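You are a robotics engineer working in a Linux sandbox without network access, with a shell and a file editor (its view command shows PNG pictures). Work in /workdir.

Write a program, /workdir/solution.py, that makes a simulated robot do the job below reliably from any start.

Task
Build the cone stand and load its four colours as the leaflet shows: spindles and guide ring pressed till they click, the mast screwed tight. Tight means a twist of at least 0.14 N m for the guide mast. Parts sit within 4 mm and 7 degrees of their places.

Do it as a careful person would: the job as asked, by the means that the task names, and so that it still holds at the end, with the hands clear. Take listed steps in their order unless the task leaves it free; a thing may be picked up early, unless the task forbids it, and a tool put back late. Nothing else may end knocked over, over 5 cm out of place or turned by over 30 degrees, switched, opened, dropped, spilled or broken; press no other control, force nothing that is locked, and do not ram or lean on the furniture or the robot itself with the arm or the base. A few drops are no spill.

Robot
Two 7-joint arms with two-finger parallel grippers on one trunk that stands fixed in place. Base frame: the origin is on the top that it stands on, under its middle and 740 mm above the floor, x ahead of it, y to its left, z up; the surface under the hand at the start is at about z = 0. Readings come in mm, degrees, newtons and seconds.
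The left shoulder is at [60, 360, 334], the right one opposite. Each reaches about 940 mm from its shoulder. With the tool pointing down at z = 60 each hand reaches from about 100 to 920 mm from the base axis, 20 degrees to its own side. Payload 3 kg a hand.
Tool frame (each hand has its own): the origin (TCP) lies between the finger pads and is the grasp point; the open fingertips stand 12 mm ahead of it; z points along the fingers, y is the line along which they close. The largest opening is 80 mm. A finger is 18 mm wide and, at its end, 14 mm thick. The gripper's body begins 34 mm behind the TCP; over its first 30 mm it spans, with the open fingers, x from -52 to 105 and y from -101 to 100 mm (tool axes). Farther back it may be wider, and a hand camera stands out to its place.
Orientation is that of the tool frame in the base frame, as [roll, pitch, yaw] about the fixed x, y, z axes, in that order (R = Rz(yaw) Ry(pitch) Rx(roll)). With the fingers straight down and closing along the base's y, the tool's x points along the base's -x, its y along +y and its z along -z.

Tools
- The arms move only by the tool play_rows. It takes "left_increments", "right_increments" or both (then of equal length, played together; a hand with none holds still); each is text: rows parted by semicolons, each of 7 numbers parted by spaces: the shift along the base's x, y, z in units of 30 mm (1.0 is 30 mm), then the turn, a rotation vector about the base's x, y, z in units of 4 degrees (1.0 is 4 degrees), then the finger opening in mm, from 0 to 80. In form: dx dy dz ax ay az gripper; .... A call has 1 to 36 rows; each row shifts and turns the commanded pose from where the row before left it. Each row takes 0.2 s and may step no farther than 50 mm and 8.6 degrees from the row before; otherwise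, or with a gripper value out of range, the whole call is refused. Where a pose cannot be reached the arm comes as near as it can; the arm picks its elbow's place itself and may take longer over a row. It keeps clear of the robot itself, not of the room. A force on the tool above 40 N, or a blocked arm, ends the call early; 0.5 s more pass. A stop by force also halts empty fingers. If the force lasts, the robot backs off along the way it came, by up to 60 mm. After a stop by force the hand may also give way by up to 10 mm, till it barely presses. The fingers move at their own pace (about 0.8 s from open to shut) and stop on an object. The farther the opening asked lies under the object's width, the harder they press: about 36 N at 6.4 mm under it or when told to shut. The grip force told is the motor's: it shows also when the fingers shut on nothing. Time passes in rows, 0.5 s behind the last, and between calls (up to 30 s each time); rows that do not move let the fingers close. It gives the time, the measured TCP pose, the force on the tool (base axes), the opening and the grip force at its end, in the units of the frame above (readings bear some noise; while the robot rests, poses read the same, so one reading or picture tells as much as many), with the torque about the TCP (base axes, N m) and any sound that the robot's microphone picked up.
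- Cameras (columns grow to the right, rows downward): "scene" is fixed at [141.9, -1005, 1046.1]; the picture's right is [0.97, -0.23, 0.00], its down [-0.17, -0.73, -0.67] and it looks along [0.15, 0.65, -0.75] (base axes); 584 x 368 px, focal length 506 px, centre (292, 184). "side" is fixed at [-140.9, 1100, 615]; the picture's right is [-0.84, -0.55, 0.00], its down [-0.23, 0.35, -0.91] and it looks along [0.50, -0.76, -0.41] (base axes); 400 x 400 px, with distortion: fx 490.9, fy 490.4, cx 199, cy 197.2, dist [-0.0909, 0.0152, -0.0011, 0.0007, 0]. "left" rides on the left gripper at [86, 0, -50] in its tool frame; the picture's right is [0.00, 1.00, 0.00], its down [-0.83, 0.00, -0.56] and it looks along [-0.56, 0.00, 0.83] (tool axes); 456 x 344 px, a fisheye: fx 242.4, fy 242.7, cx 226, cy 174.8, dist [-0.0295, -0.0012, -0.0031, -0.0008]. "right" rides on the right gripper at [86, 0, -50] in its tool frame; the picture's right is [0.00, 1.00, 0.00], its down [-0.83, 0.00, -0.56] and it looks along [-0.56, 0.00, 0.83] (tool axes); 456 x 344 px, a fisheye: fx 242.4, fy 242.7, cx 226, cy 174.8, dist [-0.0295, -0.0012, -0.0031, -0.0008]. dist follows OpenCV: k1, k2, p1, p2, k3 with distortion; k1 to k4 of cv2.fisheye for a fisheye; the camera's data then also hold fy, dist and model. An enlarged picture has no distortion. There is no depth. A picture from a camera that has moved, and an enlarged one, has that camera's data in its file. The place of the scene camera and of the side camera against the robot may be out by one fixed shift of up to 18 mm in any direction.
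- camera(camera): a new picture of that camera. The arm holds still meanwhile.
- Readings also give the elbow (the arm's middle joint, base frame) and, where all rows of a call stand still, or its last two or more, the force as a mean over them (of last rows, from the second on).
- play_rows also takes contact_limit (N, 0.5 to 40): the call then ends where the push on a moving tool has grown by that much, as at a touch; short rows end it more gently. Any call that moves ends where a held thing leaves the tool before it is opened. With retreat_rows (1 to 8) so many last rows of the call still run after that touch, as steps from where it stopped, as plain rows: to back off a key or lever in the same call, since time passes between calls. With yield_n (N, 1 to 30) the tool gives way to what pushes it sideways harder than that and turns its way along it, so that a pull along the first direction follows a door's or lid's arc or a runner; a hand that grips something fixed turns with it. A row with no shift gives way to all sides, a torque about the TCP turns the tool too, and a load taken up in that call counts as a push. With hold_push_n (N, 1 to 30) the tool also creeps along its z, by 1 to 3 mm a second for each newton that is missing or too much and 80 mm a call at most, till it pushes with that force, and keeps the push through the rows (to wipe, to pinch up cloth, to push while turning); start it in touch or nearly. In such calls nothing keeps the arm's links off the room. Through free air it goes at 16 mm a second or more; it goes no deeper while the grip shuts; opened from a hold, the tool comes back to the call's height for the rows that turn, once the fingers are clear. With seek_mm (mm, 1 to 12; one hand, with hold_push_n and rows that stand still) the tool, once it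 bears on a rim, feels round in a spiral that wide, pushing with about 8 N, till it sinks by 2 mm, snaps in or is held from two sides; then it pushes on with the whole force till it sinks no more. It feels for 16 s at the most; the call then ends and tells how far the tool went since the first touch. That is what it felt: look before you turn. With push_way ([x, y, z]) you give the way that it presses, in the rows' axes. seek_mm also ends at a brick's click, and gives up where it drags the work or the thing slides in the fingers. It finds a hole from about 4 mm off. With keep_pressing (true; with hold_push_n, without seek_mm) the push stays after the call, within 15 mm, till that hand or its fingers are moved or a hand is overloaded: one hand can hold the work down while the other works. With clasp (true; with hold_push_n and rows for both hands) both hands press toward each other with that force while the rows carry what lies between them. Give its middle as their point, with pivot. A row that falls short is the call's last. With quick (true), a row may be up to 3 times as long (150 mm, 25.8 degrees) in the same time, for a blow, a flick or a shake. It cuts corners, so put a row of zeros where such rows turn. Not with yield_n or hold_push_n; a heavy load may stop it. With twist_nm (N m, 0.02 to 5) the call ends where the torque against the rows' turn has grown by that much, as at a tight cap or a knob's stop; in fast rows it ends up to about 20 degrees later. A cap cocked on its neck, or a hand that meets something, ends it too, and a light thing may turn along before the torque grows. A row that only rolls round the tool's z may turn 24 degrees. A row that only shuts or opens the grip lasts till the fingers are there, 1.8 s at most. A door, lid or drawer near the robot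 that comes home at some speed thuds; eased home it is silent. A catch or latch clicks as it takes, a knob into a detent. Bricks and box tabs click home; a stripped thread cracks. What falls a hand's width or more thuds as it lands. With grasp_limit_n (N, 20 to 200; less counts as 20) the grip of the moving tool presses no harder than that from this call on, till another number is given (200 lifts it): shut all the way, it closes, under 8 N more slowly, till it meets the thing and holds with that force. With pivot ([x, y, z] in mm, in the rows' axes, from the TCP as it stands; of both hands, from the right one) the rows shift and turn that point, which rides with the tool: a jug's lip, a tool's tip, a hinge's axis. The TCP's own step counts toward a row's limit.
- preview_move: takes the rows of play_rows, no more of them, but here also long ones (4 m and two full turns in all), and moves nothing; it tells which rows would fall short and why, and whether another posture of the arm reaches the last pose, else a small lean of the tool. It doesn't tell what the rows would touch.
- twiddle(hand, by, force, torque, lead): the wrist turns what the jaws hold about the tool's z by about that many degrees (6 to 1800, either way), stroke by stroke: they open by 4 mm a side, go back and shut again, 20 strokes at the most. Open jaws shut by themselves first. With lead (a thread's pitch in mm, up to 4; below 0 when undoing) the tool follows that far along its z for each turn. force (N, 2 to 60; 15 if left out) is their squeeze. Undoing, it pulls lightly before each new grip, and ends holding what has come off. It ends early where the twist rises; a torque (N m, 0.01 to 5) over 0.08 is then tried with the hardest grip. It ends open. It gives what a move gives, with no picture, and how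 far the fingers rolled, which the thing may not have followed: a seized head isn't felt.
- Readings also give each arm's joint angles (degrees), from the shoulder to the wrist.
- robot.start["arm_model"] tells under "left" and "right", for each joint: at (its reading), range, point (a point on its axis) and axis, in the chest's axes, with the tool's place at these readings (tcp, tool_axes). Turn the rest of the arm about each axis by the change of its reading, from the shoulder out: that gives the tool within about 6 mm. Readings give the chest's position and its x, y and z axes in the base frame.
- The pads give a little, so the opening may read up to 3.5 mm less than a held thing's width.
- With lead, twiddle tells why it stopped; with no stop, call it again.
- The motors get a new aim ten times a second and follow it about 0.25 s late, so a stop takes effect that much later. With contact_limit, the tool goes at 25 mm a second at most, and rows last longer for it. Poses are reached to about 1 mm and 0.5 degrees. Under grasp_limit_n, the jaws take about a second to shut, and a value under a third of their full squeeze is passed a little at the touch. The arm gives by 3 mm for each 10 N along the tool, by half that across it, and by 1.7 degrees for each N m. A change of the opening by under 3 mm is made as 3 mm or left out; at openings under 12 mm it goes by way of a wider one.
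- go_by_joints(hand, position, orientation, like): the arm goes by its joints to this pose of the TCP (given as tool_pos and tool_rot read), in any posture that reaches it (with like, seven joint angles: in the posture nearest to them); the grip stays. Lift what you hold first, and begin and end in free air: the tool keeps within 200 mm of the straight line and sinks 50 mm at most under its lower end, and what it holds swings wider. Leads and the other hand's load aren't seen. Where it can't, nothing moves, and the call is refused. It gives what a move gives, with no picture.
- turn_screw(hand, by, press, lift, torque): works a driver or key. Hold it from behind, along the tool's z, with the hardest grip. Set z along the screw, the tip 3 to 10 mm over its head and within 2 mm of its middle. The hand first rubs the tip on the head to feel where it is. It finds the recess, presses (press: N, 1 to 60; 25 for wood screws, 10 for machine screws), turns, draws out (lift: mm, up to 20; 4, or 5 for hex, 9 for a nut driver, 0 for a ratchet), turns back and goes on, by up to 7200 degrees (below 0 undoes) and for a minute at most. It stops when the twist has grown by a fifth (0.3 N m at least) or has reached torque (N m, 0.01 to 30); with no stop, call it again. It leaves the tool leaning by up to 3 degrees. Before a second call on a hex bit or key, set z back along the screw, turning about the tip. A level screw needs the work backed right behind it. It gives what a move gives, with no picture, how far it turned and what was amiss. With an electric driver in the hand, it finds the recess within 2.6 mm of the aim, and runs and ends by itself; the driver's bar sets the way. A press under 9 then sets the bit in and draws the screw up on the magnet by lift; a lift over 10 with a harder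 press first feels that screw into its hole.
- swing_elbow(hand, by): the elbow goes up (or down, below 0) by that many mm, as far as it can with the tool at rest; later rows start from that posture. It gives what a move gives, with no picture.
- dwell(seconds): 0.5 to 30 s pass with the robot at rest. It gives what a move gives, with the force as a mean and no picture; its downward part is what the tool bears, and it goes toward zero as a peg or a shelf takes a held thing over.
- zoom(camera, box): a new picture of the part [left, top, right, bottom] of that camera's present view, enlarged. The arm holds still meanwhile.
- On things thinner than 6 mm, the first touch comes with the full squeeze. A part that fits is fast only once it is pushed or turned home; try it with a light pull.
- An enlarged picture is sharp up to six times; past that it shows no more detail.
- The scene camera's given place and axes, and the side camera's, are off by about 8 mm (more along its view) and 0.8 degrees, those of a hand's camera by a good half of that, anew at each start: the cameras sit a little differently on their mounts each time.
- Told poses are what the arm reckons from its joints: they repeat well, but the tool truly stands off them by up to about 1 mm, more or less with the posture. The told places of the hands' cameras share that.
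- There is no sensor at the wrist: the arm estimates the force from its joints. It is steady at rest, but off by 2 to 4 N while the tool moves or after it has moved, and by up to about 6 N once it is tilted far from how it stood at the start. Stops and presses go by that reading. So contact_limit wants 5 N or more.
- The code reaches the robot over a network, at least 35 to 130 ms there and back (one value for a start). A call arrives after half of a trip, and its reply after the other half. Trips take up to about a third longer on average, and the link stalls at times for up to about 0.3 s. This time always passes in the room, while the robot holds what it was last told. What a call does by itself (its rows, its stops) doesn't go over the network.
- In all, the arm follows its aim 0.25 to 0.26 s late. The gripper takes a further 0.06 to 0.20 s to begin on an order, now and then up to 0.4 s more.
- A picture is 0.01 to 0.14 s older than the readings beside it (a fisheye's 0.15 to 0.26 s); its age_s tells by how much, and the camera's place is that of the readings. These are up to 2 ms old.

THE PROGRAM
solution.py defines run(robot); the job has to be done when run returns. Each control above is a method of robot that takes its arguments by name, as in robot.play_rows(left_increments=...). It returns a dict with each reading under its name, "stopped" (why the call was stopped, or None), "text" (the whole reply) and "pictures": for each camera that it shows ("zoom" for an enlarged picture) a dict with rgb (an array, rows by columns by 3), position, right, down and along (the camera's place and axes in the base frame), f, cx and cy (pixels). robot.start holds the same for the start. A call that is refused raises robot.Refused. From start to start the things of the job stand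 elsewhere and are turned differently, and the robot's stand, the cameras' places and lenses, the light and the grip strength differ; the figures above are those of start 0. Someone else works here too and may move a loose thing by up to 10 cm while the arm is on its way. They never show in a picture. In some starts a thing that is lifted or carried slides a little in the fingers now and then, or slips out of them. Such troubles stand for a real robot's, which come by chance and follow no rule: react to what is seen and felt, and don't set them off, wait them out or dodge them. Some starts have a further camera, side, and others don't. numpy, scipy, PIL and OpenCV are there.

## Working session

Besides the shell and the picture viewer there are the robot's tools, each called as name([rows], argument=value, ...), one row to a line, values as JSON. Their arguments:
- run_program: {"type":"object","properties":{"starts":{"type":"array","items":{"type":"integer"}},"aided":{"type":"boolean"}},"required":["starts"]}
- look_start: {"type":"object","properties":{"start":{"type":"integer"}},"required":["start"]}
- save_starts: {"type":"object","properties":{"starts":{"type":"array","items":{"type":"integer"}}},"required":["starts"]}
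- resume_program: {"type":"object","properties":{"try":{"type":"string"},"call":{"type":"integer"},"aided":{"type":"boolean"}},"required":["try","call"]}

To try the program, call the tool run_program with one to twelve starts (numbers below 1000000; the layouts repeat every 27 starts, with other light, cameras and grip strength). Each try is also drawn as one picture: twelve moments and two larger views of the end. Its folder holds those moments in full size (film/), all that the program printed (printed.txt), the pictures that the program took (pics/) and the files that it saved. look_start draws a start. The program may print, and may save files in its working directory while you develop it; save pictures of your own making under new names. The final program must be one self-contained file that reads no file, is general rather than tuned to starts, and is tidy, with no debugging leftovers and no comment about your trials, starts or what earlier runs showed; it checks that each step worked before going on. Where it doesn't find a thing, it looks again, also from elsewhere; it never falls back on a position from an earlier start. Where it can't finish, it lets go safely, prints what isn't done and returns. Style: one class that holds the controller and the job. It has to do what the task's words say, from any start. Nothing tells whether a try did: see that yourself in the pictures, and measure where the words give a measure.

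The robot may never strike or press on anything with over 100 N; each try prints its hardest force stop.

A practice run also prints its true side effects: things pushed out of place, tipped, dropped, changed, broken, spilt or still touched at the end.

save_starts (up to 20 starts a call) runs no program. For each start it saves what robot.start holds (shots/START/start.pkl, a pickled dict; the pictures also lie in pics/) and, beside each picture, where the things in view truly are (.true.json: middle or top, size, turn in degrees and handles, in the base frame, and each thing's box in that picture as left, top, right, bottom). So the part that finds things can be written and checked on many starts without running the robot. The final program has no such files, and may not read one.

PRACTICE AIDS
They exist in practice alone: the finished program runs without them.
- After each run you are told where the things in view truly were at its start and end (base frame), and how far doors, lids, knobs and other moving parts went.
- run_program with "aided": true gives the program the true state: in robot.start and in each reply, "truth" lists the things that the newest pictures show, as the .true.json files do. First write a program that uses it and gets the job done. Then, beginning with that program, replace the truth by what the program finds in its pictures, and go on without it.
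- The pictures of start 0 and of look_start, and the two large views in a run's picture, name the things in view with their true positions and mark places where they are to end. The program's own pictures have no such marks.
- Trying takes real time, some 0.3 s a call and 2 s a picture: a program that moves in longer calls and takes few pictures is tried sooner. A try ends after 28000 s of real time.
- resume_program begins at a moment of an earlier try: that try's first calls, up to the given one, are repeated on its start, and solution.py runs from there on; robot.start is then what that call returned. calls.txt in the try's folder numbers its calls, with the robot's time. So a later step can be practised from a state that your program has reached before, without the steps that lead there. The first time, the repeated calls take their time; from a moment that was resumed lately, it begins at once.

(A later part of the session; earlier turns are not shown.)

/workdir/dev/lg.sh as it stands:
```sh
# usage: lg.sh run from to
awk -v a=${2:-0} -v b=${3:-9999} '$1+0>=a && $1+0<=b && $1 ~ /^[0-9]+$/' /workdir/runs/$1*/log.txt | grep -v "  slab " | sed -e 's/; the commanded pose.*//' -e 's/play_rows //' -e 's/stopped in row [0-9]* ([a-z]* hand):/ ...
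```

```bash
cd /workdir; for s in 5 6 3; do echo == $s; grep  "DROP\|FOUND\|DRAG\|NO GRIP\|TROUBLE\|40 N" runs/034_start$s/log.txt | grep -v "slipped out\|no hand could" | cut -c1-190 | head -44; done
```

```text
== 5
 90 DROP guide mast [368.3  97.4  52.9]
118   FOUND guide mast mid [306.   28.9  25.4] [-0.71, -0.7, 0.03] None 0.70 
118   DRAG guide mast [306.   28.9  25.4] by [-35.5 -35.2   0. ] right [303.1  26.1  43.5 -90.3   0. ]
156   FOUND guide mast mid [274.1  -3.5  25.3] [-0.71, -0.7, 0.03] None 0.73 
206   FOUND guide mast mid [282.1  27.1  26. ] [-0.05, -1.0, 0.03] None 0.67 
245 TROUBLE look_closely the guide mast is not where it was fit 0.22
270   FOUND guide mast mid [307.5 -47.2  21.5] [-0.04, -0.99, -0.13] None 0.72 
335 DROP spindle [374.9  98.4  47.7]
365   FOUND spindle mid [373.9  99.2  58.3] [0.0, 0.0, 1.0] None 0.43 
420 DROP spindle [379.7  60.5 136.5]
448   FOUND spindle mid [379.7  61.   58. ] [0.0, 0.0, 1.0] None 0.40 
514 DROP spindle [294.5 140.9  54. ]
544   FOUND spindle mid [306.2 169.7  20.9] [0.43, 0.81, 0.4] None 0.50 
544   DRAG spindle [306.2 169.7  20.9] by [14.8 13.4  0. ] right [306.2 169.7  40.4  87.2   0. ]
583   FOUND spindle mid [316.1 183.7  19.7] [0.44, 0.83, 0.34] None 0.57 
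744 TROUBLE set_down the spindle did not find its hole fit 0.83
859 TROUBLE set_down the spindle did not find its hole fit 0.75
911 TROUBLE press_home the spindle did not go onto its seat fit 0.58
1025 TROUBLE set_down the spindle did not find its hole fit 0.62
1139 TROUBLE set_down the spindle did not find its hole fit 0.64
1283 DROP spindle [306.5 201.1 138.8]
1312   FOUND spindle mid [298.9 159.9  16.1] [-0.11, -0.97, 0.23] None 0.45 
1312   DRAG spindle [298.9 159.9  16.1] by [ -2.3 -19.9   0. ] right [298.9 159.9  35.6 -66.6   0. ]
1350   FOUND spindle mid [298.6 156.2  15.8] [-0.1, -0.96, 0.26] None 0.51 
1484   FOUND felt pad mid [284.  409.1   4.5] [0.0, 0.0, 1.0] None 0.36 
1694 DROP guide ring [ 353.2 -129.1  205.9]
1704   FOUND guide ring mid [ 353.6 -130.5   13. ] [0.0, 0.0, 1.0] None 0.42 
1704   DRAG guide ring [ 353.6 -130.5   13. ] by [ 17.3 -10.    0. ] right [ 353.6 -130.5   40.   -30.     0. ]
1718   ! play_rows right t=2813 [ 353.1 -130.5   38.6] F [0.9, -1.1, -0.9] T [0.06, -0.1, -0.18] w 1.7 0.0 stopped in row 4 (right hand): the force on the tool passed its limit at 40 N (the 
1730   FOUND guide ring mid [ 368.  -142.4   13. ] [0.0, 0.0, 1.0] None 0.60 
== 6
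 90 DROP guide mast [417.4 179.3  64.3]
128   FOUND guide mast mid [331.1 150.4  10.7] [-1.0, 0.1, 0.02] None 0.63 
154   FOUND guide mast mid [331.6 150.9   9.9] [-1.0, 0.09, 0.02] None 0.62 
154 NO GRIP guide mast [417.2 143.1   8.2]
180   FOUND guide mast mid [332.3 153.1  16.1] [-1.0, 0.06, -0.07] None 0.59 
180 NO GRIP guide mast [417.9 148.   22.2]
180   DRAG guide mast [332.3 153.1  16.1] by [-76.7 -22.9   0. ] right [273.5 156.6  37.5  91.6   0. ]
226   FOUND guide mast mid [257.6 138.9  10.7] [-1.0, -0.05, 0.02] None 0.63 
294 DROP spindle [392.1 150.1 107.1]
323   FOUND spindle mid [441.7 141.8   8. ] [0.92, 0.39, -0.02] None 0.56 
349   FOUND spindle mid [441.6 141.8   8.1] [0.92, 0.39, -0.02] None 0.56 
559 TROUBLE grasp the right hand met something on its way down to the spindle fit 0.83
583 DROP spindle [369.7 122.2 137.2]
611   FOUND spindle mid [339.7 140.5   8.3] [-1.0, -0.07, -0.03] None 0.64 
637   FOUND spindle mid [339.5 140.5   8.9] [-1.0, -0.06, -0.04] None 0.62 
637 NO GRIP spindle [381.3 143.2  10.5]
663   FOUND spindle mid [339.6 140.2   8.3] [-1.0, -0.07, -0.04] None 0.62 
663 NO GRIP spindle [381.5 143.   10. ]
689   FOUND spindle mid [339.5 140.3   8.9] [-1.0, -0.06, -0.04] None 0.62 
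689 NO GRIP spindle [381.4 143.   10.5]
715   FOUND spindle mid [339.7 140.5   8.1] [-1.0, -0.07, -0.02] None 0.62 
715 NO GRIP spindle [381.6 143.3   9. ]
742   FOUND spindle mid [339.8 140.7   8.4] [-1.0, -0.06, -0.04] None 0.64 
742 NO GRIP spindle [381.6 143.4   9.9]
768   FOUND spindle mid [339.7 140.5   8. ] [-1.0, -0.06, -0.04] None 0.64 
768 NO GRIP spindle [381.6 143.3   9.6]
794   FOUND spindle mid [339.7 140.4   8.5] [-1.0, -0.07, -0.03] None 0.61 
794 NO GRIP spindle [381.5 143.4   9.9]
820   FOUND spindle mid [339.8 140.5   8.5] [-1.0, -0.07, -0.03] None 0.65 
820 NO GRIP spindle [381.7 143.4   9.7]
846   FOUND spindle mid [339.6 140.5   8.7] [-1.0, -0.06, -0.04] None 0.61 
846 NO GRIP spindle [381.4 143.2  10.4]
847 TROUBLE persist too many attempts at one step fit 0.61
== 3
 89 DROP guide mast [396.9 101.   55.1]
123   FOUND guide mast mid [398.6 201.1  24.8] [-0.05, 1.0, 0.0] None 0.76 
123   DRAG guide mast [398.6 201.1  24.8] by [  1. -20.   0.] right [399.9 177.2  42.8 122.9   0. ]
132 TROUBLE drag_free there is no clear way for the right hand fit 0.76
163   FOUND guide mast mid [398.7 201.2  24.8] [-0.05, 1.0, -0.0] None 0.69 
268 DROP spindle [382.5 187.7  63.2]
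297   FOUND spindle mid [383.4 186.5  63. ] [0.0, 0.0, 1.0] None 0.34 
349   FOUND spindle mid [404.8  46.2  47. ] [0.0, 0.0, 1.0] plate 0.71 
413 DROP spindle [302.8  88.7  52.8]
443   FOUND spindle mid [310.5  66.   21.4] [0.18, -0.98, -0.02] None 0.29 
443   DRAG spindle [310.5  66.   21.4] by [ -8.6 -49.3   0. ] right [308.4  77.9  41.1 125.1   0. ]
480   FOUND spindle mid [310.1  61.1  21.9] [0.2, -0.98, -0.01] None 0.29 
663 DROP felt pad [377.8 186.3 139.1]
692   FOUND felt pad mid [378.  186.4  23.8] [0.0, 0.0, 1.0] None 0.84 
692   DRAG felt pad [378.  186.4  23.8] by [-20.  -34.6   0. ] right [ 389.5  206.3   41.3 -120.     0. ]
708   ! play_rows right t=1361 [372.1 175.1  40.6] F [1.2, 0.8, 2.9] T [-0.08, 0.02, -0.04] w 0.0 0.2 stopped in row 9 (right hand): the force on the tool passed its limit at 40 N (the readi
736   FOUND felt pad mid [367.4 166.4  20.7] [0.09, -0.65, 0.75] None 0.69 
736 NO GRIP felt pad [367.  169.3  17.3]
736   DRAG felt pad [367.4 166.4  20.7] by [29.7  3.9  0. ] right [369.  183.9  53.1   7.4   0. ]
763   FOUND felt pad mid [371.3 144.1   4.5] [0.0, 0.0, 1.0] None 0.49 
776 TROUBLE look_closely the felt pad is not where it was fit 0.51
785   FOUND felt pad mid [373.4 144.8   4.5] [0.0, 0.0, 1.0] None 0.00 
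790 TROUBLE look_closely the felt pad is not where it was fit 0.42
799   FOUND felt pad mid [373.7 145.    4.5] [0.0, 0.0, 1.0] None 0.00 
813 TROUBLE look_closely the felt pad is not where it was fit 0.40
821   FOUND felt pad mid [372.4 143.8   4.5] [0.0, 0.0, 1.0] None 0.32 
826 TROUBLE look_closely the felt pad is not where it was fit 0.53
835   FOUND felt pad mid [372.3 143.3   4.5] [0.0, 0.0, 1.0] None 0.35 
848 TROUBLE look_closely the felt pad is not where it was fit 0.49
856   FOUND felt pad mid [373.  145.3   4.5] [0.0, 0.0, 1.0] None 0.00 
861 TROUBLE look_closely the felt pad is not where it was fit 0.50
869   FOUND felt pad mid [372.7 145.    4.5] [0.0, 0.0, 1.0] None 0.00 
883 TROUBLE look_closely the felt pad is not where it was fit 0.41
891   FOUND felt pad mid [372.3 144.1   4.5] [0.0, 0.0, 1.0] None 0.00 
932 DROP felt pad [502.  143.3 139.4]
942   FOUND felt pad mid [501.7 143.    4.5] [0.0, 0.0, 1.0] None 0.43 
942   DRAG felt pad [501.7 143.    4.5] by [20.  0.  0.] right [501.7 166.   22.  135.    0. ]
958   ! play_rows right t=1869 [511.3 167.3  20.4] F [1.2, 0.6, 2.3] T [-0.05, -0.06, 0.02] w 0.6 0.1 stopped in row 5 (right hand): the force on the tool passed its limit at 40 N (the readi
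975   FOUND felt pad mid [504.6 143.6   4.5] [0.0, 0.0, 1.0] None 0.45 
1082 DROP red cone [413.4  -3.  145.8]
1181   FOUND red cone mid [413.8  -1.3  74.1] [-0.0, -0.0, 1.0] None 0.37 
1222 TROUBLE grasp go_by_joints was refused: it found no way there; nothing moved fit 0.43
1249 DROP yellow cone [ 438.2 -233.9  146.6]
1257   FOUND yellow cone mid [ 442.6 -234.8   50. ] [0.0, 0.0, 1.0] None 0.40 
```

```bash
cd /workdir; sed -n '125,134p' runs/034_start5/all.txt | cut -c1-170; echo; sed -n '1714,1719p' runs/034_start5/all.txt | cut -c1-170;  echo; sed -n '704,709p;954,959p' runs/034_start3/all.txt | cut -c1-170; echo; sed -n '452,457p' runs/034_start3/all.txt | cut -c1-170; W=330 sh dev/lg.sh 034_start3 704 709;  W=330 sh dev/lg.sh 034_start3 954 959
```

```text
125 play_rows right t=239.0 [303.3  26.   43.2] F[0.4, 0.2, 4.7] w0.0 g25.1 {'hold_push_n': 7.0, 'push_way': [0, 0, -1]}
126 play_rows right t=241.7 [269.2  -7.5  43.4] F[3.2, 0.6, 7.4] w0.0 g24.2 {'hold_push_n': 7.0, 'push_way': [0, 0, -1]}
127 play_rows right t=244.3 [267.5  -9.5 150.5] F[0.5, -1.1, -1.4] w0.0 g25.1 {}
128 play_rows right t=245.6 [267.9  -9.7 170.4] F[0.4, -0.8, -1.6] w0.0 g24.8 {'contact_limit': 20}
129 play_rows right t=246.6 [267.6  -9.6 210.3] F[1.2, -0.5, 0.0] w80.1 g0.0 {}
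130 play_rows right t=248.7 [355.3 -10.1 229.6] F[0.0, -1.4, 1.3] w80.1 g0.0 {}
131 dwell right t=250.0 [355.1 -10.  229.8] F[-0.3, -1.5, 1.5] w80.1 g0.1 {'seconds': 0.7}
132 camera right t=250.0 [355.1 -10.  229.8] F[-0.3, -1.5, 1.5] w80.1 g0.1 {'camera': 'right'}
133 play_rows right t=251.8 [225.8  66.5 230. ] F[-1.1, 0.5, -1.0] w80.1 g0.1 {}
134 dwell right t=253.1 [226.   66.6 230.2] F[-0.7, 0.4, -1.1] w80.1 g0.1 {'seconds': 0.7}

1714 play_rows right t=2804.0 [ 352.7 -130.1  299.5] F[0.3, -1.2, -0.4] w0.0 g24.5 {}
1715 go_by_joints right t=2805.5 [ 352.7 -129.9  314.6] F[0.0, -2.5, -1.7] w0.0 g24.7 {'position': [352.7, -130.1, 314.5], 'orientation': [180.0, -0.2000000000000003, -30
1716 play_rows right t=2807.3 [ 353.3 -130.8  149.9] F[0.8, -2.2, 0.1] w0.0 g24.6 {}
1717 play_rows right t=2808.2 [ 353.2 -130.6  145.4] F[0.2, -1.1, -0.1] w0.0 g24.9 {}
1718 play_rows right t=2813.3 [ 353.1 -130.5   38.6] F[0.9, -1.1, -0.9] w1.7 g0.0 {'contact_limit': 6}
1719 play_rows right t=2814.7 [ 353.2 -130.5   38.3] F[-0.6, -2.1, 6.0] w0.0 g0.0 {'hold_push_n': 7.0, 'push_way': [0, 0, -1]}

704 play_rows right t=1351.0 [389.6 206.4 151.5] F[0.0, -0.3, 2.4] w0.0 g27.2 {}
705 play_rows right t=1352.0 [389.6 206.4 146.6] F[0.3, 0.9, 3.3] w0.0 g27.0 {}
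706 play_rows right t=1357.2 [389.9 206.7  40.5] F[-1.6, 0.7, 3.3] w0.0 g27.0 {'contact_limit': 6}
707 play_rows right t=1358.6 [390.  206.8  39.6] F[-2.6, -1.9, 7.6] w0.0 g27.0 {'hold_push_n': 7.0, 'push_way': [0, 0, -1]}
708 play_rows right t=1361.2 [372.1 175.1  40.6] F[1.2, 0.8, 2.9] w0.0 g0.2 {'hold_push_n': 7.0, 'push_way': [0, 0, -1]}
709 play_rows right t=1363.8 [372.  174.6 150. ] F[0.0, 0.2, 2.5] w0.0 g0.1 {}
954 play_rows right t=1859.9 [501.3 166.2 132.9] F[1.1, 0.7, 2.7] w0.0 g23.8 {}
955 play_rows right t=1860.8 [501.4 166.1 128.9] F[1.8, 0.9, 2.1] w0.0 g24.7 {}
956 play_rows right t=1866.3 [501.6 166.6  20.6] F[1.0, -0.8, 2.5] w0.0 g24.2 {'contact_limit': 6}
957 play_rows right t=1867.7 [502.  167.   19.8] F[0.0, -1.6, 6.5] w0.0 g23.6 {'hold_push_n': 7.0, 'push_way': [0, 0, -1]}
958 play_rows right t=1869.1 [511.3 167.3  20.4] F[1.2, 0.6, 2.3] w0.6 g0.1 {'hold_push_n': 7.0, 'push_way': [0, 0, -1]}
959 play_rows right t=1871.7 [510.8 167.1 130.3] F[1.3, -0.7, 1.6] w0.0 g0.0 {}

452 play_rows right t=901.7 [299.2  29.9  41.1] F[-1.9, 5.7, 10.0] w0.0 g19.1 {'hold_push_n': 7.0, 'push_way': [0, 0, -1]}
453 play_rows right t=904.3 [298.9  28.5 148.1] F[0.3, 1.3, 2.6] w0.0 g18.9 {}
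454 play_rows right t=905.6 [299.5  28.7 168.3] F[0.5, -1.2, 0.9] w0.0 g19.4 {'contact_limit': 20}
455 play_rows right t=906.7 [300.   28.5 210.6] F[-0.5, 0.2, 1.5] w79.7 g0.1 {}
456 play_rows right t=911.0 [387.3  10.9 229.2] F[-0.7, 0.4, 2.7] w79.7 g0.0 {}
457 dwell right t=912.3 [387.2  10.8 229.3] F[-0.8, 0.4, 2.6] w79.7 g0.1 {'seconds': 0.7}
706 ! right t=1357 [389.9 206.7 40.5] F [-1.6, 0.7, 3.3] T [-0.11, -0.36, 0.04] w 0.0 27.0 TOUCH
708 ! right t=1361 [372.1 175.1 40.6] F [1.2, 0.8, 2.9] T [-0.08, 0.02, -0.04] w 0.0 0.2 the force on the tool passed its limit at 40 N (the readings are from after the stop)
709 TROUBLE grasp no hand could get at the felt pad fit 0.84
956 ! right t=1866 [501.6 166.6 20.6] F [1.0, -0.8, 2.5] T [0.16, 0.01, 0.07] w 0.0 24.2 TOUCH
958 ! right t=1869 [511.3 167.3 20.4] F [1.2, 0.6, 2.3] T [-0.05, -0.06, 0.02] w 0.6 0.1 the force on the tool passed its limit at 40 N (the readings are from after the stop)
959 TROUBLE grasp no hand could get at the felt pad fit 0.43
```

```bash
cd /workdir; W=170 sh dev/lg.sh 034_start6 349 585 | head -70
```

```text
349 FOUND spindle mid [441.6 141.8 8.1] [0.92, 0.39, -0.02] None 0.56 
349 GRIP spindle [403. 125.4 9. ] [0.92, 0.39, -0.02] right 173 -12 66 c67 t=723
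362 close [402.4 125.2 9. ] 0.76 
366 picked 12.7 41.6
369 hold spindle [63.4 -1. -4.3] -102.9 0.78 w 12.7 42.5
369 to table [ 511. -461.4] 91.3 [300. -11.6]
374 refound False [('r', array([ 434.4, -174.4, 0. ])), ('g', array([ 291.9, -252.5, 0. ]))]
375 hold spindle [64.4 -0.1 -3.7] -102.6 0.84 w 12.6 42.3
377 set down [ 510.4 -460.5 7.7]
379 GRIP spindle [ 510.4 -460.5 8.7] [-0.5, 0.86, -0.02] right 120 32 56 c13 t=794
385 refound False [('r', array([ 434.4, -174.4, 0. ])), ('g', array([ 291.9, -252.5, 0. ]))]
386 close [ 512.4 -463.9 8.7] 0.84 
390 picked 12.7 42.5
393 hold spindle [-51.8 -0. -20. ] 126.0 0.86 w 12.7 42.2
393 to table [ 511. -511.4] 91.3 [480. 34.7]
400 hold spindle [-51.9 0.4 -19.7] 129.8 0.90 w 12.7 42.1
402 set down [ 511.1 -511.8 7.8]
404 GRIP spindle [ 511.1 -511.8 8.7] [-0.5, 0.87, -0.03] right 300 42 66 c38 t=851
412 refound False [('g', array([ 228.8, -409.3, 0. ]))]
413 close [ 510.3 -511.2 8.7] 0.84 
417 picked 12.7 41.9
420 hold spindle [42.1 0.1 56.7] -44.9 0.89 w 12.7 42.0
420 to block [-50. 0.] 0.0 [386.4 -44.9]
427 refound False [('f', array([453.8, 302.6, 0. ]))]
428 hold spindle [41.6 1.6 57. ] -44.2 0.83 w 12.7 42.2
429 pin hole [-0.4 -0.5 0. ] tip 0.79 [42.5 1.6 56.2]
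432 ! right t=910 [379.2 205.7 89.3] F [-0.9, -0.6, 1.2] T [0.15, 0.02, 0.05] w 12.7 41.9 TOUCH
436 ! right t=914 [381. 205.9 89.5] F [-0.9, 0.3, 2.9] T [0.06, 0.02, 0.19] w 12.7 42.0 TOUCH
440 ! right t=919 [380. 206.7 89.3] F [-0.7, -0.6, 1.9] T [0.14, 0.01, 0.08] w 12.7 42.1 TOUCH
444 ! right t=923 [378.6 206.6 89.3] F [-0.6, -0.4, 1.7] T [0.2, -0.04, 0.04] w 12.7 42.3 TOUCH
447 ! right t=926 [377.8 205.4 89.2] F [-1.3, -0.5, 0.1] T [0.03, 0.1, 0.16] w 12.7 42.1 TOUCH
451 ! right t=931 [378.5 204.5 89.3] F [-0.6, -1.1, 0.1] T [0.11, 0.19, -0.05] w 12.7 42.2 TOUCH
455 ! right t=935 [380.7 204.5 89.4] F [-0.9, -0.4, 1.0] T [0.12, 0.05, 0.12] w 12.7 41.6 TOUCH
459 ! right t=939 [382.3 205.9 89.3] F [-0.3, 0.6, 0.6] T [0.13, 0.15, 0.14] w 12.7 41.1 TOUCH
462 ! right t=943 [382.1 207. 89.4] F [-1.5, 0.9, 1.9] T [0.03, -0.2, 0.29] w 12.7 41.6 TOUCH
465 ! right t=946 [380.2 208.8 89.2] F [-0.4, -0.3, 1.6] T [0.27, 0.0, 0.16] w 12.7 41.8 TOUCH
468 ! right t=950 [377.7 208.4 89.5] F [-0.8, 0.8, 0.5] T [0.1, -0.04, 0.17] w 12.7 42.5 TOUCH
471 ! right t=953 [377.5 207.4 89.4] F [-1.4, -0.6, 0.9] T [0.12, 0.08, 0.19] w 12.7 42.3 TOUCH
474 ! right t=956 [375.9 205.9 89.4] F [-2.0, 0.2, 1.3] T [0.06, -0.14, 0.34] w 12.7 41.7 TOUCH
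477 ! right t=960 [376.6 203.8 89. ] F [-0.5, -0.5, 0.7] T [0.11, 0.11, 0.1] w 12.7 42.2 TOUCH
480 ! right t=963 [378.6 202.5 89.2] F [-1.7, 0.4, 1.1] T [0.01, 0.04, 0.13] w 12.7 41.6 TOUCH
483 ! right t=967 [380.4 202.8 89.3] F [-1.4, 0.2, 1.3] T [0.15, -0.04, 0.28] w 12.7 42.0 TOUCH
487 ! right t=971 [382.2 204.5 89.4] F [-0.1, -0.3, 1.7] T [0.18, 0.17, 0.16] w 12.7 42.3 TOUCH
491 ! right t=975 [384.3 205.2 89.4] F [-1.7, 0.9, 1.0] T [-0.06, 0.06, 0.26] w 12.7 41.7 TOUCH
494 ! right t=978 [384. 207.4 89.3] F [-1.4, -1.0, 1.2] T [0.32, -0.01, 0.14] w 12.7 41.9 TOUCH
497 ! right t=982 [382.7 209. 89.4] F [-1.4, 1.2, 1.9] T [-0.02, -0.05, 0.28] w 12.7 42.3 TOUCH
500 ! right t=985 [381.2 210.1 89.4] F [-0.7, 0.9, -0.1] T [0.06, 0.17, 0.21] w 12.7 41.5 TOUCH
503 ! right t=989 [378. 210.2 89.4] F [-2.5, -1.5, 2.2] T [0.12, -0.26, 0.11] w 12.7 41.9 TOUCH
507 ! right t=993 [376.3 210.1 89.7] F [-1.6, -1.7, 0.4] T [0.25, 0.03, -0.01] w 12.7 41.8 TOUCH
510 ! right t=997 [375.9 208.5 89.5] F [-1.6, 1.4, 1.0] T [0.09, -0.05, 0.15] w 12.7 42.4 TOUCH
514 ! right t=1001 [374.8 206.3 89.4] F [-0.7, -1.2, 1.6] T [0.26, -0.02, 0.08] w 12.7 42.3 TOUCH
519 set down [367.7 198.7 12.1]
521 GRIP spindle [372.5 200.7 10. ] right 224 12 56 c12 t=1010
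528 close [371.3 200.8 10. ] 0.75 
532 picked 13.1 41.8
535 hold spindle [-14.1 -0.6 57.9] 12.4 0.79 w 13.1 41.8
535 to plate [50. 50.] 0.0 [173.9 12.4]
538 refound False [('r', array([ 434.4, -174.4, 0. ]))]
539 hold spindle [-13.9 -0.8 58.9] 10.7 0.79 w 13.1 41.9
540 pin hole [-0.1 0.7 0. ] tip 0.77 [-13.8 -0.6 58.9]
545 set down [418.3 74.8 7.1]
546 ! right t=1046 [417. 75.5 63.8] F [-2.0, -3.7, 22.0] T [-0.19, 0.23, 0.14] w 13.1 41.6 heard: snap
546 pressed [419.4 74.9 3.3]
548 off pose right [-1.8 0.1 -8.3 -0. -0.2] [-0.4, -0.1, -0.6] [ 58.6 22.9 -9.8 119.4 17.4 45.6 42.2]
551 seat fit [ 0. 0.7 -0.2] 0.76 
551 GRIP spindle [321.8 201.5 10. ] right 314 -12 56 c2 t=1052
557 close [321.3 201.4 10. ] 0.83 
559 ! right t=1068 [322.3 201.3 101.5] F [-1.1, 1.5, 0.0] T [-0.07, -0.04, 0.04] w 36.1 0.1 TOUCH
559 TROUBLE grasp the right hand met something on its way down to the spindle fit 0.83
560 GRIP spindle [321.3 201.4 10. ] left 509 22 56 c0 t=1070
```

```bash
cd /workdir; W=150 sh dev/lg.sh 034_start5 583 1283 | grep -v "TOUCH\|refound"; W=150 sh dev/lg.sh 034_start5 600 680 | grep "TOUCH" | head -8
```

```text
583 FOUND spindle mid [316.1 183.7 19.7] [0.44, 0.83, 0.34] None 0.57 
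583 GRIP spindle [297.7 148.7 5.5] [0.44, 0.83, 0.34] left 107 12 56 c75 t=1157
597 close [297.4 148.9 5.5] 0.78 
601 picked 12.6 31.8
604 hold spindle [-59.8 0.8 20. ] 83.4 0.71 w 12.6 31.9
604 to table [369. 488.6] 91.3 [420. -7.9]
610 hold spindle [-60.2 0.2 16. ] 86.6 0.78 w 12.6 31.8
612 set down [369.2 489. 7.8]
614 GRIP spindle [369.2 489. 8.7] [0.5, 0.87, -0.03] left 240 42 56 c15 t=1224
622 close [377.8 489.5 8.7] 0.85 
626 picked 12.6 31.6
629 hold spindle [35.1 -0.7 50.2] -43.9 0.90 w 12.6 32.3
629 to plate [-50. 50.] 0.0 [ 42.6 -43.9]
637 hold spindle [37.8 0. 49.5] -44.5 0.89 w 12.6 32.3
638 pin hole [ 0.5 -0.2 0. ] tip 0.83 [38.8 0.1 48.6]
744 TROUBLE set_down the spindle did not find its hole fit 0.83
747 hold spindle [38.5 -0. 48.9] -45.3 0.80 w 12.6 32.1
747 to plate [-50. 50.] 0.0 [ 42.6 -45.3]
751 hold spindle [38.1 0.6 49.3] -44.8 0.87 w 12.6 31.8
752 pin hole [ 0.4 -0.3 0. ] tip 0.75 [38.5 0.7 48.9]
859 TROUBLE set_down the spindle did not find its hole fit 0.75
862 hold spindle [37.9 0.4 49.9] -44.5 0.77 w 12.6 32.3
862 to plate [-50. 50.] 0.0 [102.4 -44.5]
866 hold spindle [36.8 0.9 51.9] -42.8 0.82 w 12.6 32.5
867 pin hole [ 0.4 -0.1 0. ] tip 0.58 [36.6 1.3 52. ]
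908 set down [260.6 94.9 12.4]
911 TROUBLE press_home the spindle did not go onto its seat fit 0.58
912 off pose left [-1.8 4.1 -9.3 0.1 1.2] [-1.7, 1.1, -1.9] [ 60.6 -28.9 -2.7 173.7 114.8 13.1 -130.8]
914 hold spindle [37. 0.8 50.4] -47.4 0.82 w 12.6 31.8
914 to plate [-50. 50.] 0.0 [102.2 -47.4]
918 hold spindle [39.8 0.7 45.5] -51.7 0.82 w 12.6 31.2
919 pin hole [ 0. -0.3 0. ] tip 0.62 [40.9 0.4 44.4]
1025 TROUBLE set_down the spindle did not find its hole fit 0.62
1028 hold spindle [40.6 0.7 43.2] -55.1 0.85 w 12.9 31.8
1028 to block [100. 0.] 0.0 [ 53.9 -55.1]
1034 hold spindle [41.8 0.6 42.8] -55.3 0.80 w 12.9 32.1
1035 pin hole [-0.7 -0.7 0. ] tip 0.64 [41.4 0.7 43.5]
1139 TROUBLE set_down the spindle did not find its hole fit 0.64
1142 hold spindle [43. 0.2 40.5] -56.9 0.83 w 12.9 31.9
1142 to table [498. 575.] 91.3 [180. 34.4]
1148 hold spindle [43.5 0.3 36.3] -61.1 0.91 w 12.9 31.9
1150 set down [497.2 574.9 8.6]
1152 GRIP spindle [497.2 574.9 8.7] [1.0, 0.0, -0.02] left 180 42 56 c40 t=1841
1156 close [496. 575.1 8.7] 0.83 
1160 picked 12.9 31.9
1163 hold spindle [33.7 0.7 47.8] -46.4 0.88 w 12.9 32.2
1163 to block [50. 0.] 0.0 [ 84. -46.4]
1171 hold spindle [35.7 0.4 48.6] -45.6 0.82 w 12.9 31.9
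1172 pin hole [ 0.4 -0.4 0. ] tip 0.80 [36.7 0.4 47.6]
1223 set down [447.6 217.2 11.8]
1225 GRIP spindle [447.5 221.1 10. ] right 219 -12 56 c1 t=1936
1239 close [448.7 218.1 10. ] 0.79 
1243 picked 13.2 31.7
1246 hold spindle [ 9.9 -0.5 57.9] -11.1 0.86 w 13.2 32.3
1246 to plate [-50. 50.] 0.0 [176.9 -11.1]
1252 hold spindle [ 8.9 0.4 58.3] -12.2 0.75 w 13.2 32.2
1253 pin hole [0.7 0.9 0. ] tip 0.59 [ 8.8 0.6 58.3]
1260 set down [265.8 90.3 7. ]
1261 ! right t=2004 [262.3 90.1 63.9] F [0.1, -9.1, 22.2] T [-0.22, -0.23, -0.06] w 13.2 32.3 heard: snap
1261 pressed [265.9 90.8 5. ]
1263 off pose right [-0.8 -0.1 -8.8 0. -0.1] [1.2, -0.5, -2.9] [ 77.6 11.2 -10.6 140.8 -22.1 25.9 90.4]
1266 seat fit [1. 0.2 0.1] 0.72 
1266 GRIP spindle [299.5 234.7 10. ] right 249 0 56 c4 t=2010
1273 close [299.2 235.7 10. ] 0.80 
1277 picked 13.2 31.8
1280 hold spindle [-0.4 -0.4 59.8] 1.0 0.83 w 13.2 31.6
1280 to plate [-50. -50.] 0.0 [267.6 1. ]
1283 DROP spindle [306.5 201.1 138.8]
641 ! left t=1278 [268.7 96.3 76.5] F [1.2, 0.9, 1.7] T [-0.26, 0.0, 0.07] w 12.6 32.0 TOUCH
644 ! left t=1281 [270.7 96.4 76.5] F [-0.1, 0.9, -0.8] T [-0.32, 0.02, 0.15] w 12.6 32.1 TOUCH
648 ! left t=1285 [270.1 97. 76.5] F [-0.6, 0.7, 0.5] T [-0.19, -0.04, 0.06] w 12.6 31.7 TOUCH
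651 ! left t=1288 [268.4 97.6 76.4] F [-0.5, 1.7, 0.5] T [-0.22, -0.15, 0.11] w 12.6 32.1 TOUCH
654 ! left t=1291 [267.6 96.5 76.5] F [0.4, -0.7, 0.2] T [-0.2, -0.06, -0.07] w 12.6 31.4 TOUCH
657 ! left t=1294 [268.7 94.8 76.5] F [0.7, 0.7, 1.1] T [-0.18, 0.06, 0.0] w 12.6 32.2 TOUCH
660 ! left t=1297 [269.8 94.9 76.4] F [0.0, 0.1, 1.1] T [-0.05, -0.04, 0.09] w 12.6 31.1 TOUCH
663 ! left t=1300 [272.2 97. 76.6] F [0.4, 1.0, -1.7] T [-0.39, 0.25, 0.11] w 12.6 31.8 TOUCH
```

```bash
cd /workdir/dev; cat sv.py; python3 sv.py 034_start5 637 638 867 1172; sed -n '245,312p' ../src/30_see.py
```

```text
# usage: sv.py run n1 n2 ... : montage of views, with the believed places of things drawn
import sys; sys.path.insert(0,'/workdir/dev')
from off import *
ims=[]; d=None
for a in sys.argv[1:]:
    if 'start' in a: d=loadrun(a); continue
    e=min(d['views'],key=lambda e:abs(e['n']-int(a))); c,v=restore(d,e)
    ed=[np.zeros((0,6))]+[c.circle(t.foot,8,12) for t in c.things if t.foot is not None]
    im=draw(c,v,np.vstack(ed),520/v.lens['rgb'].shape[1]); cv2.putText(im,'%d %s'%(e['n'],e['tag']),(5,15),0,0.5,(0,0,255),1); ims.append(im)
grid(ims,min(3,len(ims)),'/tmp/a.png')
            count = int(np.linalg.norm(second - first) / 8)
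            middle = self.on(slab, (first + second) / 2, 0)
            faces_eye = eye is not None and (eye - middle)[:2] @ (middle - slab)[:2] > 0
            edges += [self.line(self.on(slab, first, z), self.on(slab, second, z), count)
                      for z in ((shape["top"], 0) if faces_eye else (shape["top"],))]
        return np.vstack(edges)

    @staticmethod
    def radius(kind, height):
        radii, heights = np.array(PARTS[kind]["outline"], float).T
        return np.interp(height, heights, radii, left=0, right=0)

    @staticmethod
    def middle(kind, foot, axis):
        return foot + PARTS[kind]["outline"][-1][1] / 2 * axis

    def part_edges(self, kind, foot, axis, eye):
        """The rims and flanks of a round part that show from the eye."""
        part, frame = PARTS[kind], self.frame_along(axis)
        outline, local = np.array(part["outline"], float), (eye - foot) @ frame
        edges = [self.circle(z * UP, radius, int(12 + 1.4 * radius)) for radius, z in part["rims"]]
        for (r0, z0), (r1, z1) in zip(outline, outline[1:]):
            share = (r0 + (r1 - r0) * (local[2] - z0) / max(z1 - z0, 1e-9)) / np.linalg.norm(local[:2])
            if z1 - z0 > 4 and abs(share) < 1:
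                for angle in np.arctan2(local[1], local[0]) + np.array([1, -1]) * np.arccos(share):
                    out = np.array([np.cos(angle), np.sin(angle), 0])
                    count = int(np.clip((z1 - z0) / 2.5, 2, 20))
                    edges.append(self.line(r0 * out + z0 * UP, r1 * out + z1 * UP, count))
        if kind == "ring":
            wire = self.circle(HOOP_HEIGHT * UP, HOOP_RADIUS, 72)
            aside = np.c_[HOOP_WIRE * self.unit(np.cross(wire[:, 3:], wire[:, :3] - local)), np.zeros((len(wire), 3))]
            edges += [wire + aside, wire - aside]
        edges = np.vstack(edges)
        rays = edges[:, None, :3] + np.geomspace(1, 190, 45)[:, None] * self.unit(local - edges[:, :3])[:, None]
        edges = edges[~np.any(np.linalg.norm(rays[..., :2], axis=2) < self.radius(kind, rays[..., 2]) - 0.25, axis=1)]
        return np.c_[foot + edges[:, :3] @ frame.T, edges[:, 3:] @ frame.T]

    def fit_part(self, views, thing, foot, axis, freedoms, pivot=None, least_shown=0.4, reluctance=0.0, seen_above=-99):
        """The foot and axis of a part near a guess, and how well its edges fit. A gripped pad is an oval."""
        pivot = foot if pivot is None else pivot
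        for scale in (1.0, 0.25):
            sights, count = [], 0
            for view in views:
                edges = self.part_edges(thing.kind, foot, axis, view.eye)
                if thing.kind == "pad" and self.holder(thing):
                    closing, squash = view.tool[1][:, 1], 1 - view.opening / (2 * self.radius("pad", 0))
                    edges[:, :3] -= squash * np.outer((edges[:, :3] - foot) @ closing, closing)
                tops = self.slab_tops(edges[:, :3])
                edges = edges[edges[:, 2] > np.where(tops, np.maximum(tops - 0.5, seen_above), seen_above)]
                sights.append((view, self.shown(view, edges, [thing])))
                count += len(edges)
            shift, turn, score = self.match(sights, pivot, scale * np.array(freedoms, float), reluctance * scale)
            foot, axis, pivot = pivot + shift + turn @ (foot - pivot), turn @ axis, pivot + shift
        return foot, axis, score * min(1.0, sum(len(edges) for _, edges in sights) / max(count, 1) / least_shown)

    def fit_slab(self, view, name, slab, shift, turn):
        """The place of the plate or the block near a guess, and how well its edges fit."""
        edges = self.slab_edges(name, slab, view.eye)
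        shown = self.shown(view, edges)
        moved, turned, score = self.match([(view, shown)], self.on(slab, (0, 0), 0), self.level_freedoms(shift, turn))
        return slab + [*moved[:2], self.bearing(turned[:, 0])], score * min(1.0, len(shown) / len(edges) / 0.25)

    def fit_hole(self, view, middle, shift):
        """The middle of a hole near a guess, and how well its rim fits."""
        rim = self.shown(view, self.circle(middle, HOLE_RADIUS, 32))
        moved, _, score = self.match([(view, rim)], middle, self.level_freedoms(shift))
        return middle + moved, score * min(1.0, len(rim) / 16)
```

View /tmp/a.png

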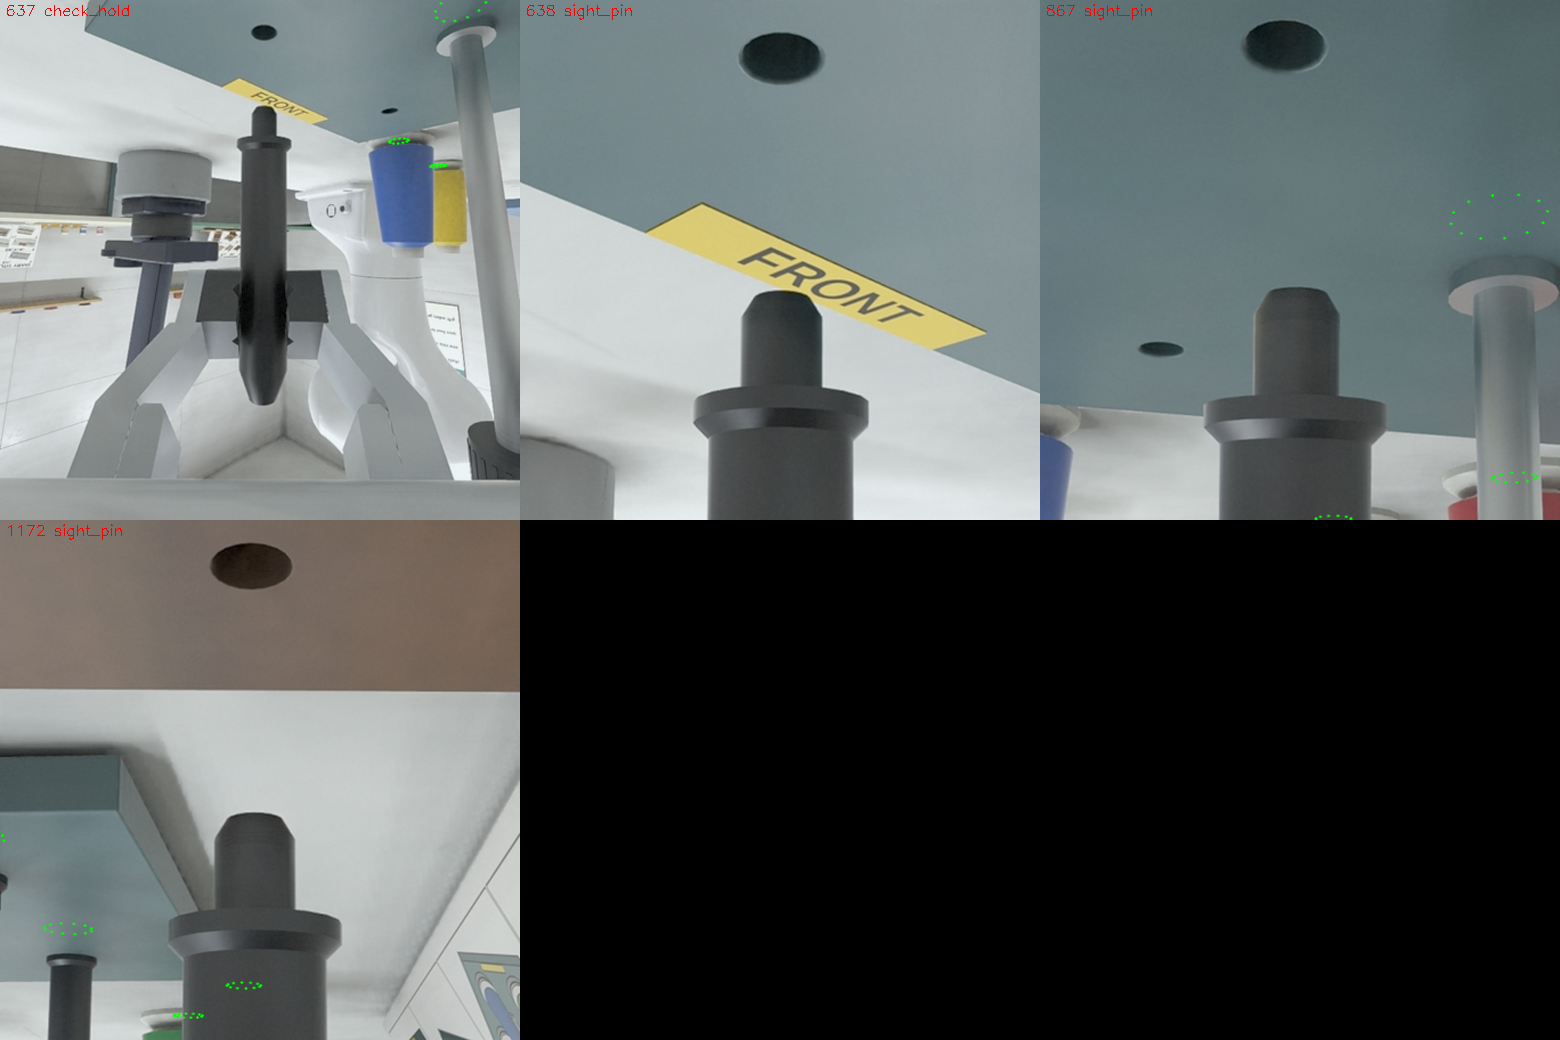

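```bash
cd /workdir/dev; cat > t41.py <<'E'
import glob,re,numpy as np
num=lambda s:[float(x) for x in re.findall(r'-?\d+\.?\d*',s)]
rows=[]
for r in sorted(glob.glob('../runs/0[23]*')):
    if int(r.split('/')[-1][:3])<27: continue
    try: L=open(r+'/log.txt').read().split('\n'); A=open(r+'/all.txt').read().split('\n')
    except: continue
    cur=None
    for l in L:
        if '  to ' in l and l.count('[')==2: head,lean=num(l.split('[')[-1]); slab=l.split()[2]
        if '  hold ' in l: kind=l.split()[2]; lean=float(l.split(']')[1].split()[0])
        if 'pin hole' in l: cur=int(l.split()[0]); touches=[]
        elif cur and '!' in l and 'as much as was asked' in l: touches.append(num(l.split('[')[1].split(']')[0]))
        elif cur and ('set down' in l or 'TROUBLE' in l):
            n=int(l.split()[0]); ok='set down' in l
            p=np.array(num(A[n-2].split('[')[1].split(']')[0]))
            first=np.array(touches[0]) if touches else p
            h=np.radians(head); d=p-first
            rows.append((r[8:],n,kind,slab,lean,ok,len(touches),d[0]*np.cos(h)+d[1]*np.sin(h),-d[0]*np.sin(h)+d[1]*np.cos(h))); cur=None
for lo,hi in ((-90,-30),(-30,-15),(-15,-5),(-5,5),(5,18),(18,60)):
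    R=[x for x in rows if lo<=x[4]<hi]
    print('lean',lo,hi,'n',len(R),'first dab',sum(x[6]==0 and x[5] for x in R))
    for x in R:
        if x[6]>1 or not x[5]: print('    %s %d %s %s %.0f ok=%d touches %d along %.1f across %.1f'%x)
E
python3 t41.py
```

```text
lean -90 -30 n 22 first dab 2
    027_start51 276 spindle plate -46 ok=1 touches 11 along -3.7 across -0.1
    030_start103 372 spindle block -47 ok=1 touches 4 along -2.2 across -0.3
    031_start114 242 mast plate -47 ok=1 touches 2 along 0.0 across 0.0
    032_start1 281 spindle plate -46 ok=1 touches 2 along -0.7 across 0.2
    032_start2 440 spindle block -46 ok=1 touches 13 along -3.2 across -0.9
    032_start6 163 mast plate -61 ok=1 touches 4 along -2.2 across 1.5
    032_start7 529 spindle block -38 ok=1 touches 7 along -3.0 across 0.8
    032_start8 174 mast plate -47 ok=1 touches 6 along -2.4 across 0.1
    034_start3 235 mast plate -48 ok=1 touches 15 along -3.0 across -0.6
    034_start3 581 spindle plate -47 ok=1 touches 14 along -3.2 across 0.1
    034_start5 744 spindle plate -44 ok=0 touches 32 along 2.5 across -4.6
    034_start5 859 spindle plate -45 ok=0 touches 32 along 2.2 across -3.7
    034_start5 908 spindle plate -43 ok=1 touches 13 along 2.8 across 1.6
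    034_start5 1025 spindle plate -52 ok=0 touches 32 along -2.4 across -4.1
    034_start5 1139 spindle block -55 ok=0 touches 32 along 1.2 across -4.7
    034_start5 1223 spindle block -46 ok=1 touches 14 along -4.3 across 0.5
    034_start6 254 mast plate -57 ok=1 touches 2 along 0.0 across 0.0
    034_start6 519 spindle block -44 ok=1 touches 25 along -4.5 across 0.1
lean -30 -15 n 18 first dab 12
    027_start41 256 spindle plate -19 ok=1 touches 3 along -0.2 across -0.5
    027_start52 180 spindle plate -16 ok=1 touches 5 along 0.8 across -0.3
    029_start59 165 spindle plate -18 ok=1 touches 2 along 0.6 across 0.7
    031_start103 184 spindle plate -17 ok=1 touches 5 along 1.5 across -1.2
lean -15 -5 n 19 first dab 14
    027_start43 239 spindle plate -15 ok=1 touches 2 along -0.5 across 0.1
    029_start61 167 spindle plate -14 ok=0 touches 1 along 0.1 across -0.1
lean -5 5 n 43 first dab 5
    029_start59 101 mast plate -0 ok=1 touches 2 along -0.0 across 0.0
    030_start104 99 mast plate -0 ok=1 touches 2 along -0.0 across 0.0
    030_start110 96 mast plate 0 ok=1 touches 2 along -0.0 across 0.0
    031_start113 98 mast plate -1 ok=1 touches 2 along -0.0 across 0.0
lean 5 18 n 88 first dab 81
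    027_start45 208 spindle plate 12 ok=1 touches 3 along -1.9 across 0.8
    029_start56 159 spindle plate 10 ok=1 touches 2 along 0.0 across -0.0
    029_start81 198 spindle plate 10 ok=1 touches 3 along 0.3 across 1.5
    031_start116 181 spindle plate 11 ok=1 touches 4 along 0.0 across 0.8
lean 18 60 n 40 first dab 33
    029_start61 340 spindle plate 35 ok=0 touches 32 along -4.6 across 0.0
    030_start103 246 spindle plate 31 ok=1 touches 5 along 1.2 across -0.1
    031_start103 309 spindle plate 32 ok=1 touches 6 along -0.8 across -0.0
    031_start115 250 spindle plate 22 ok=1 touches 3 along -1.1 across 0.9
```

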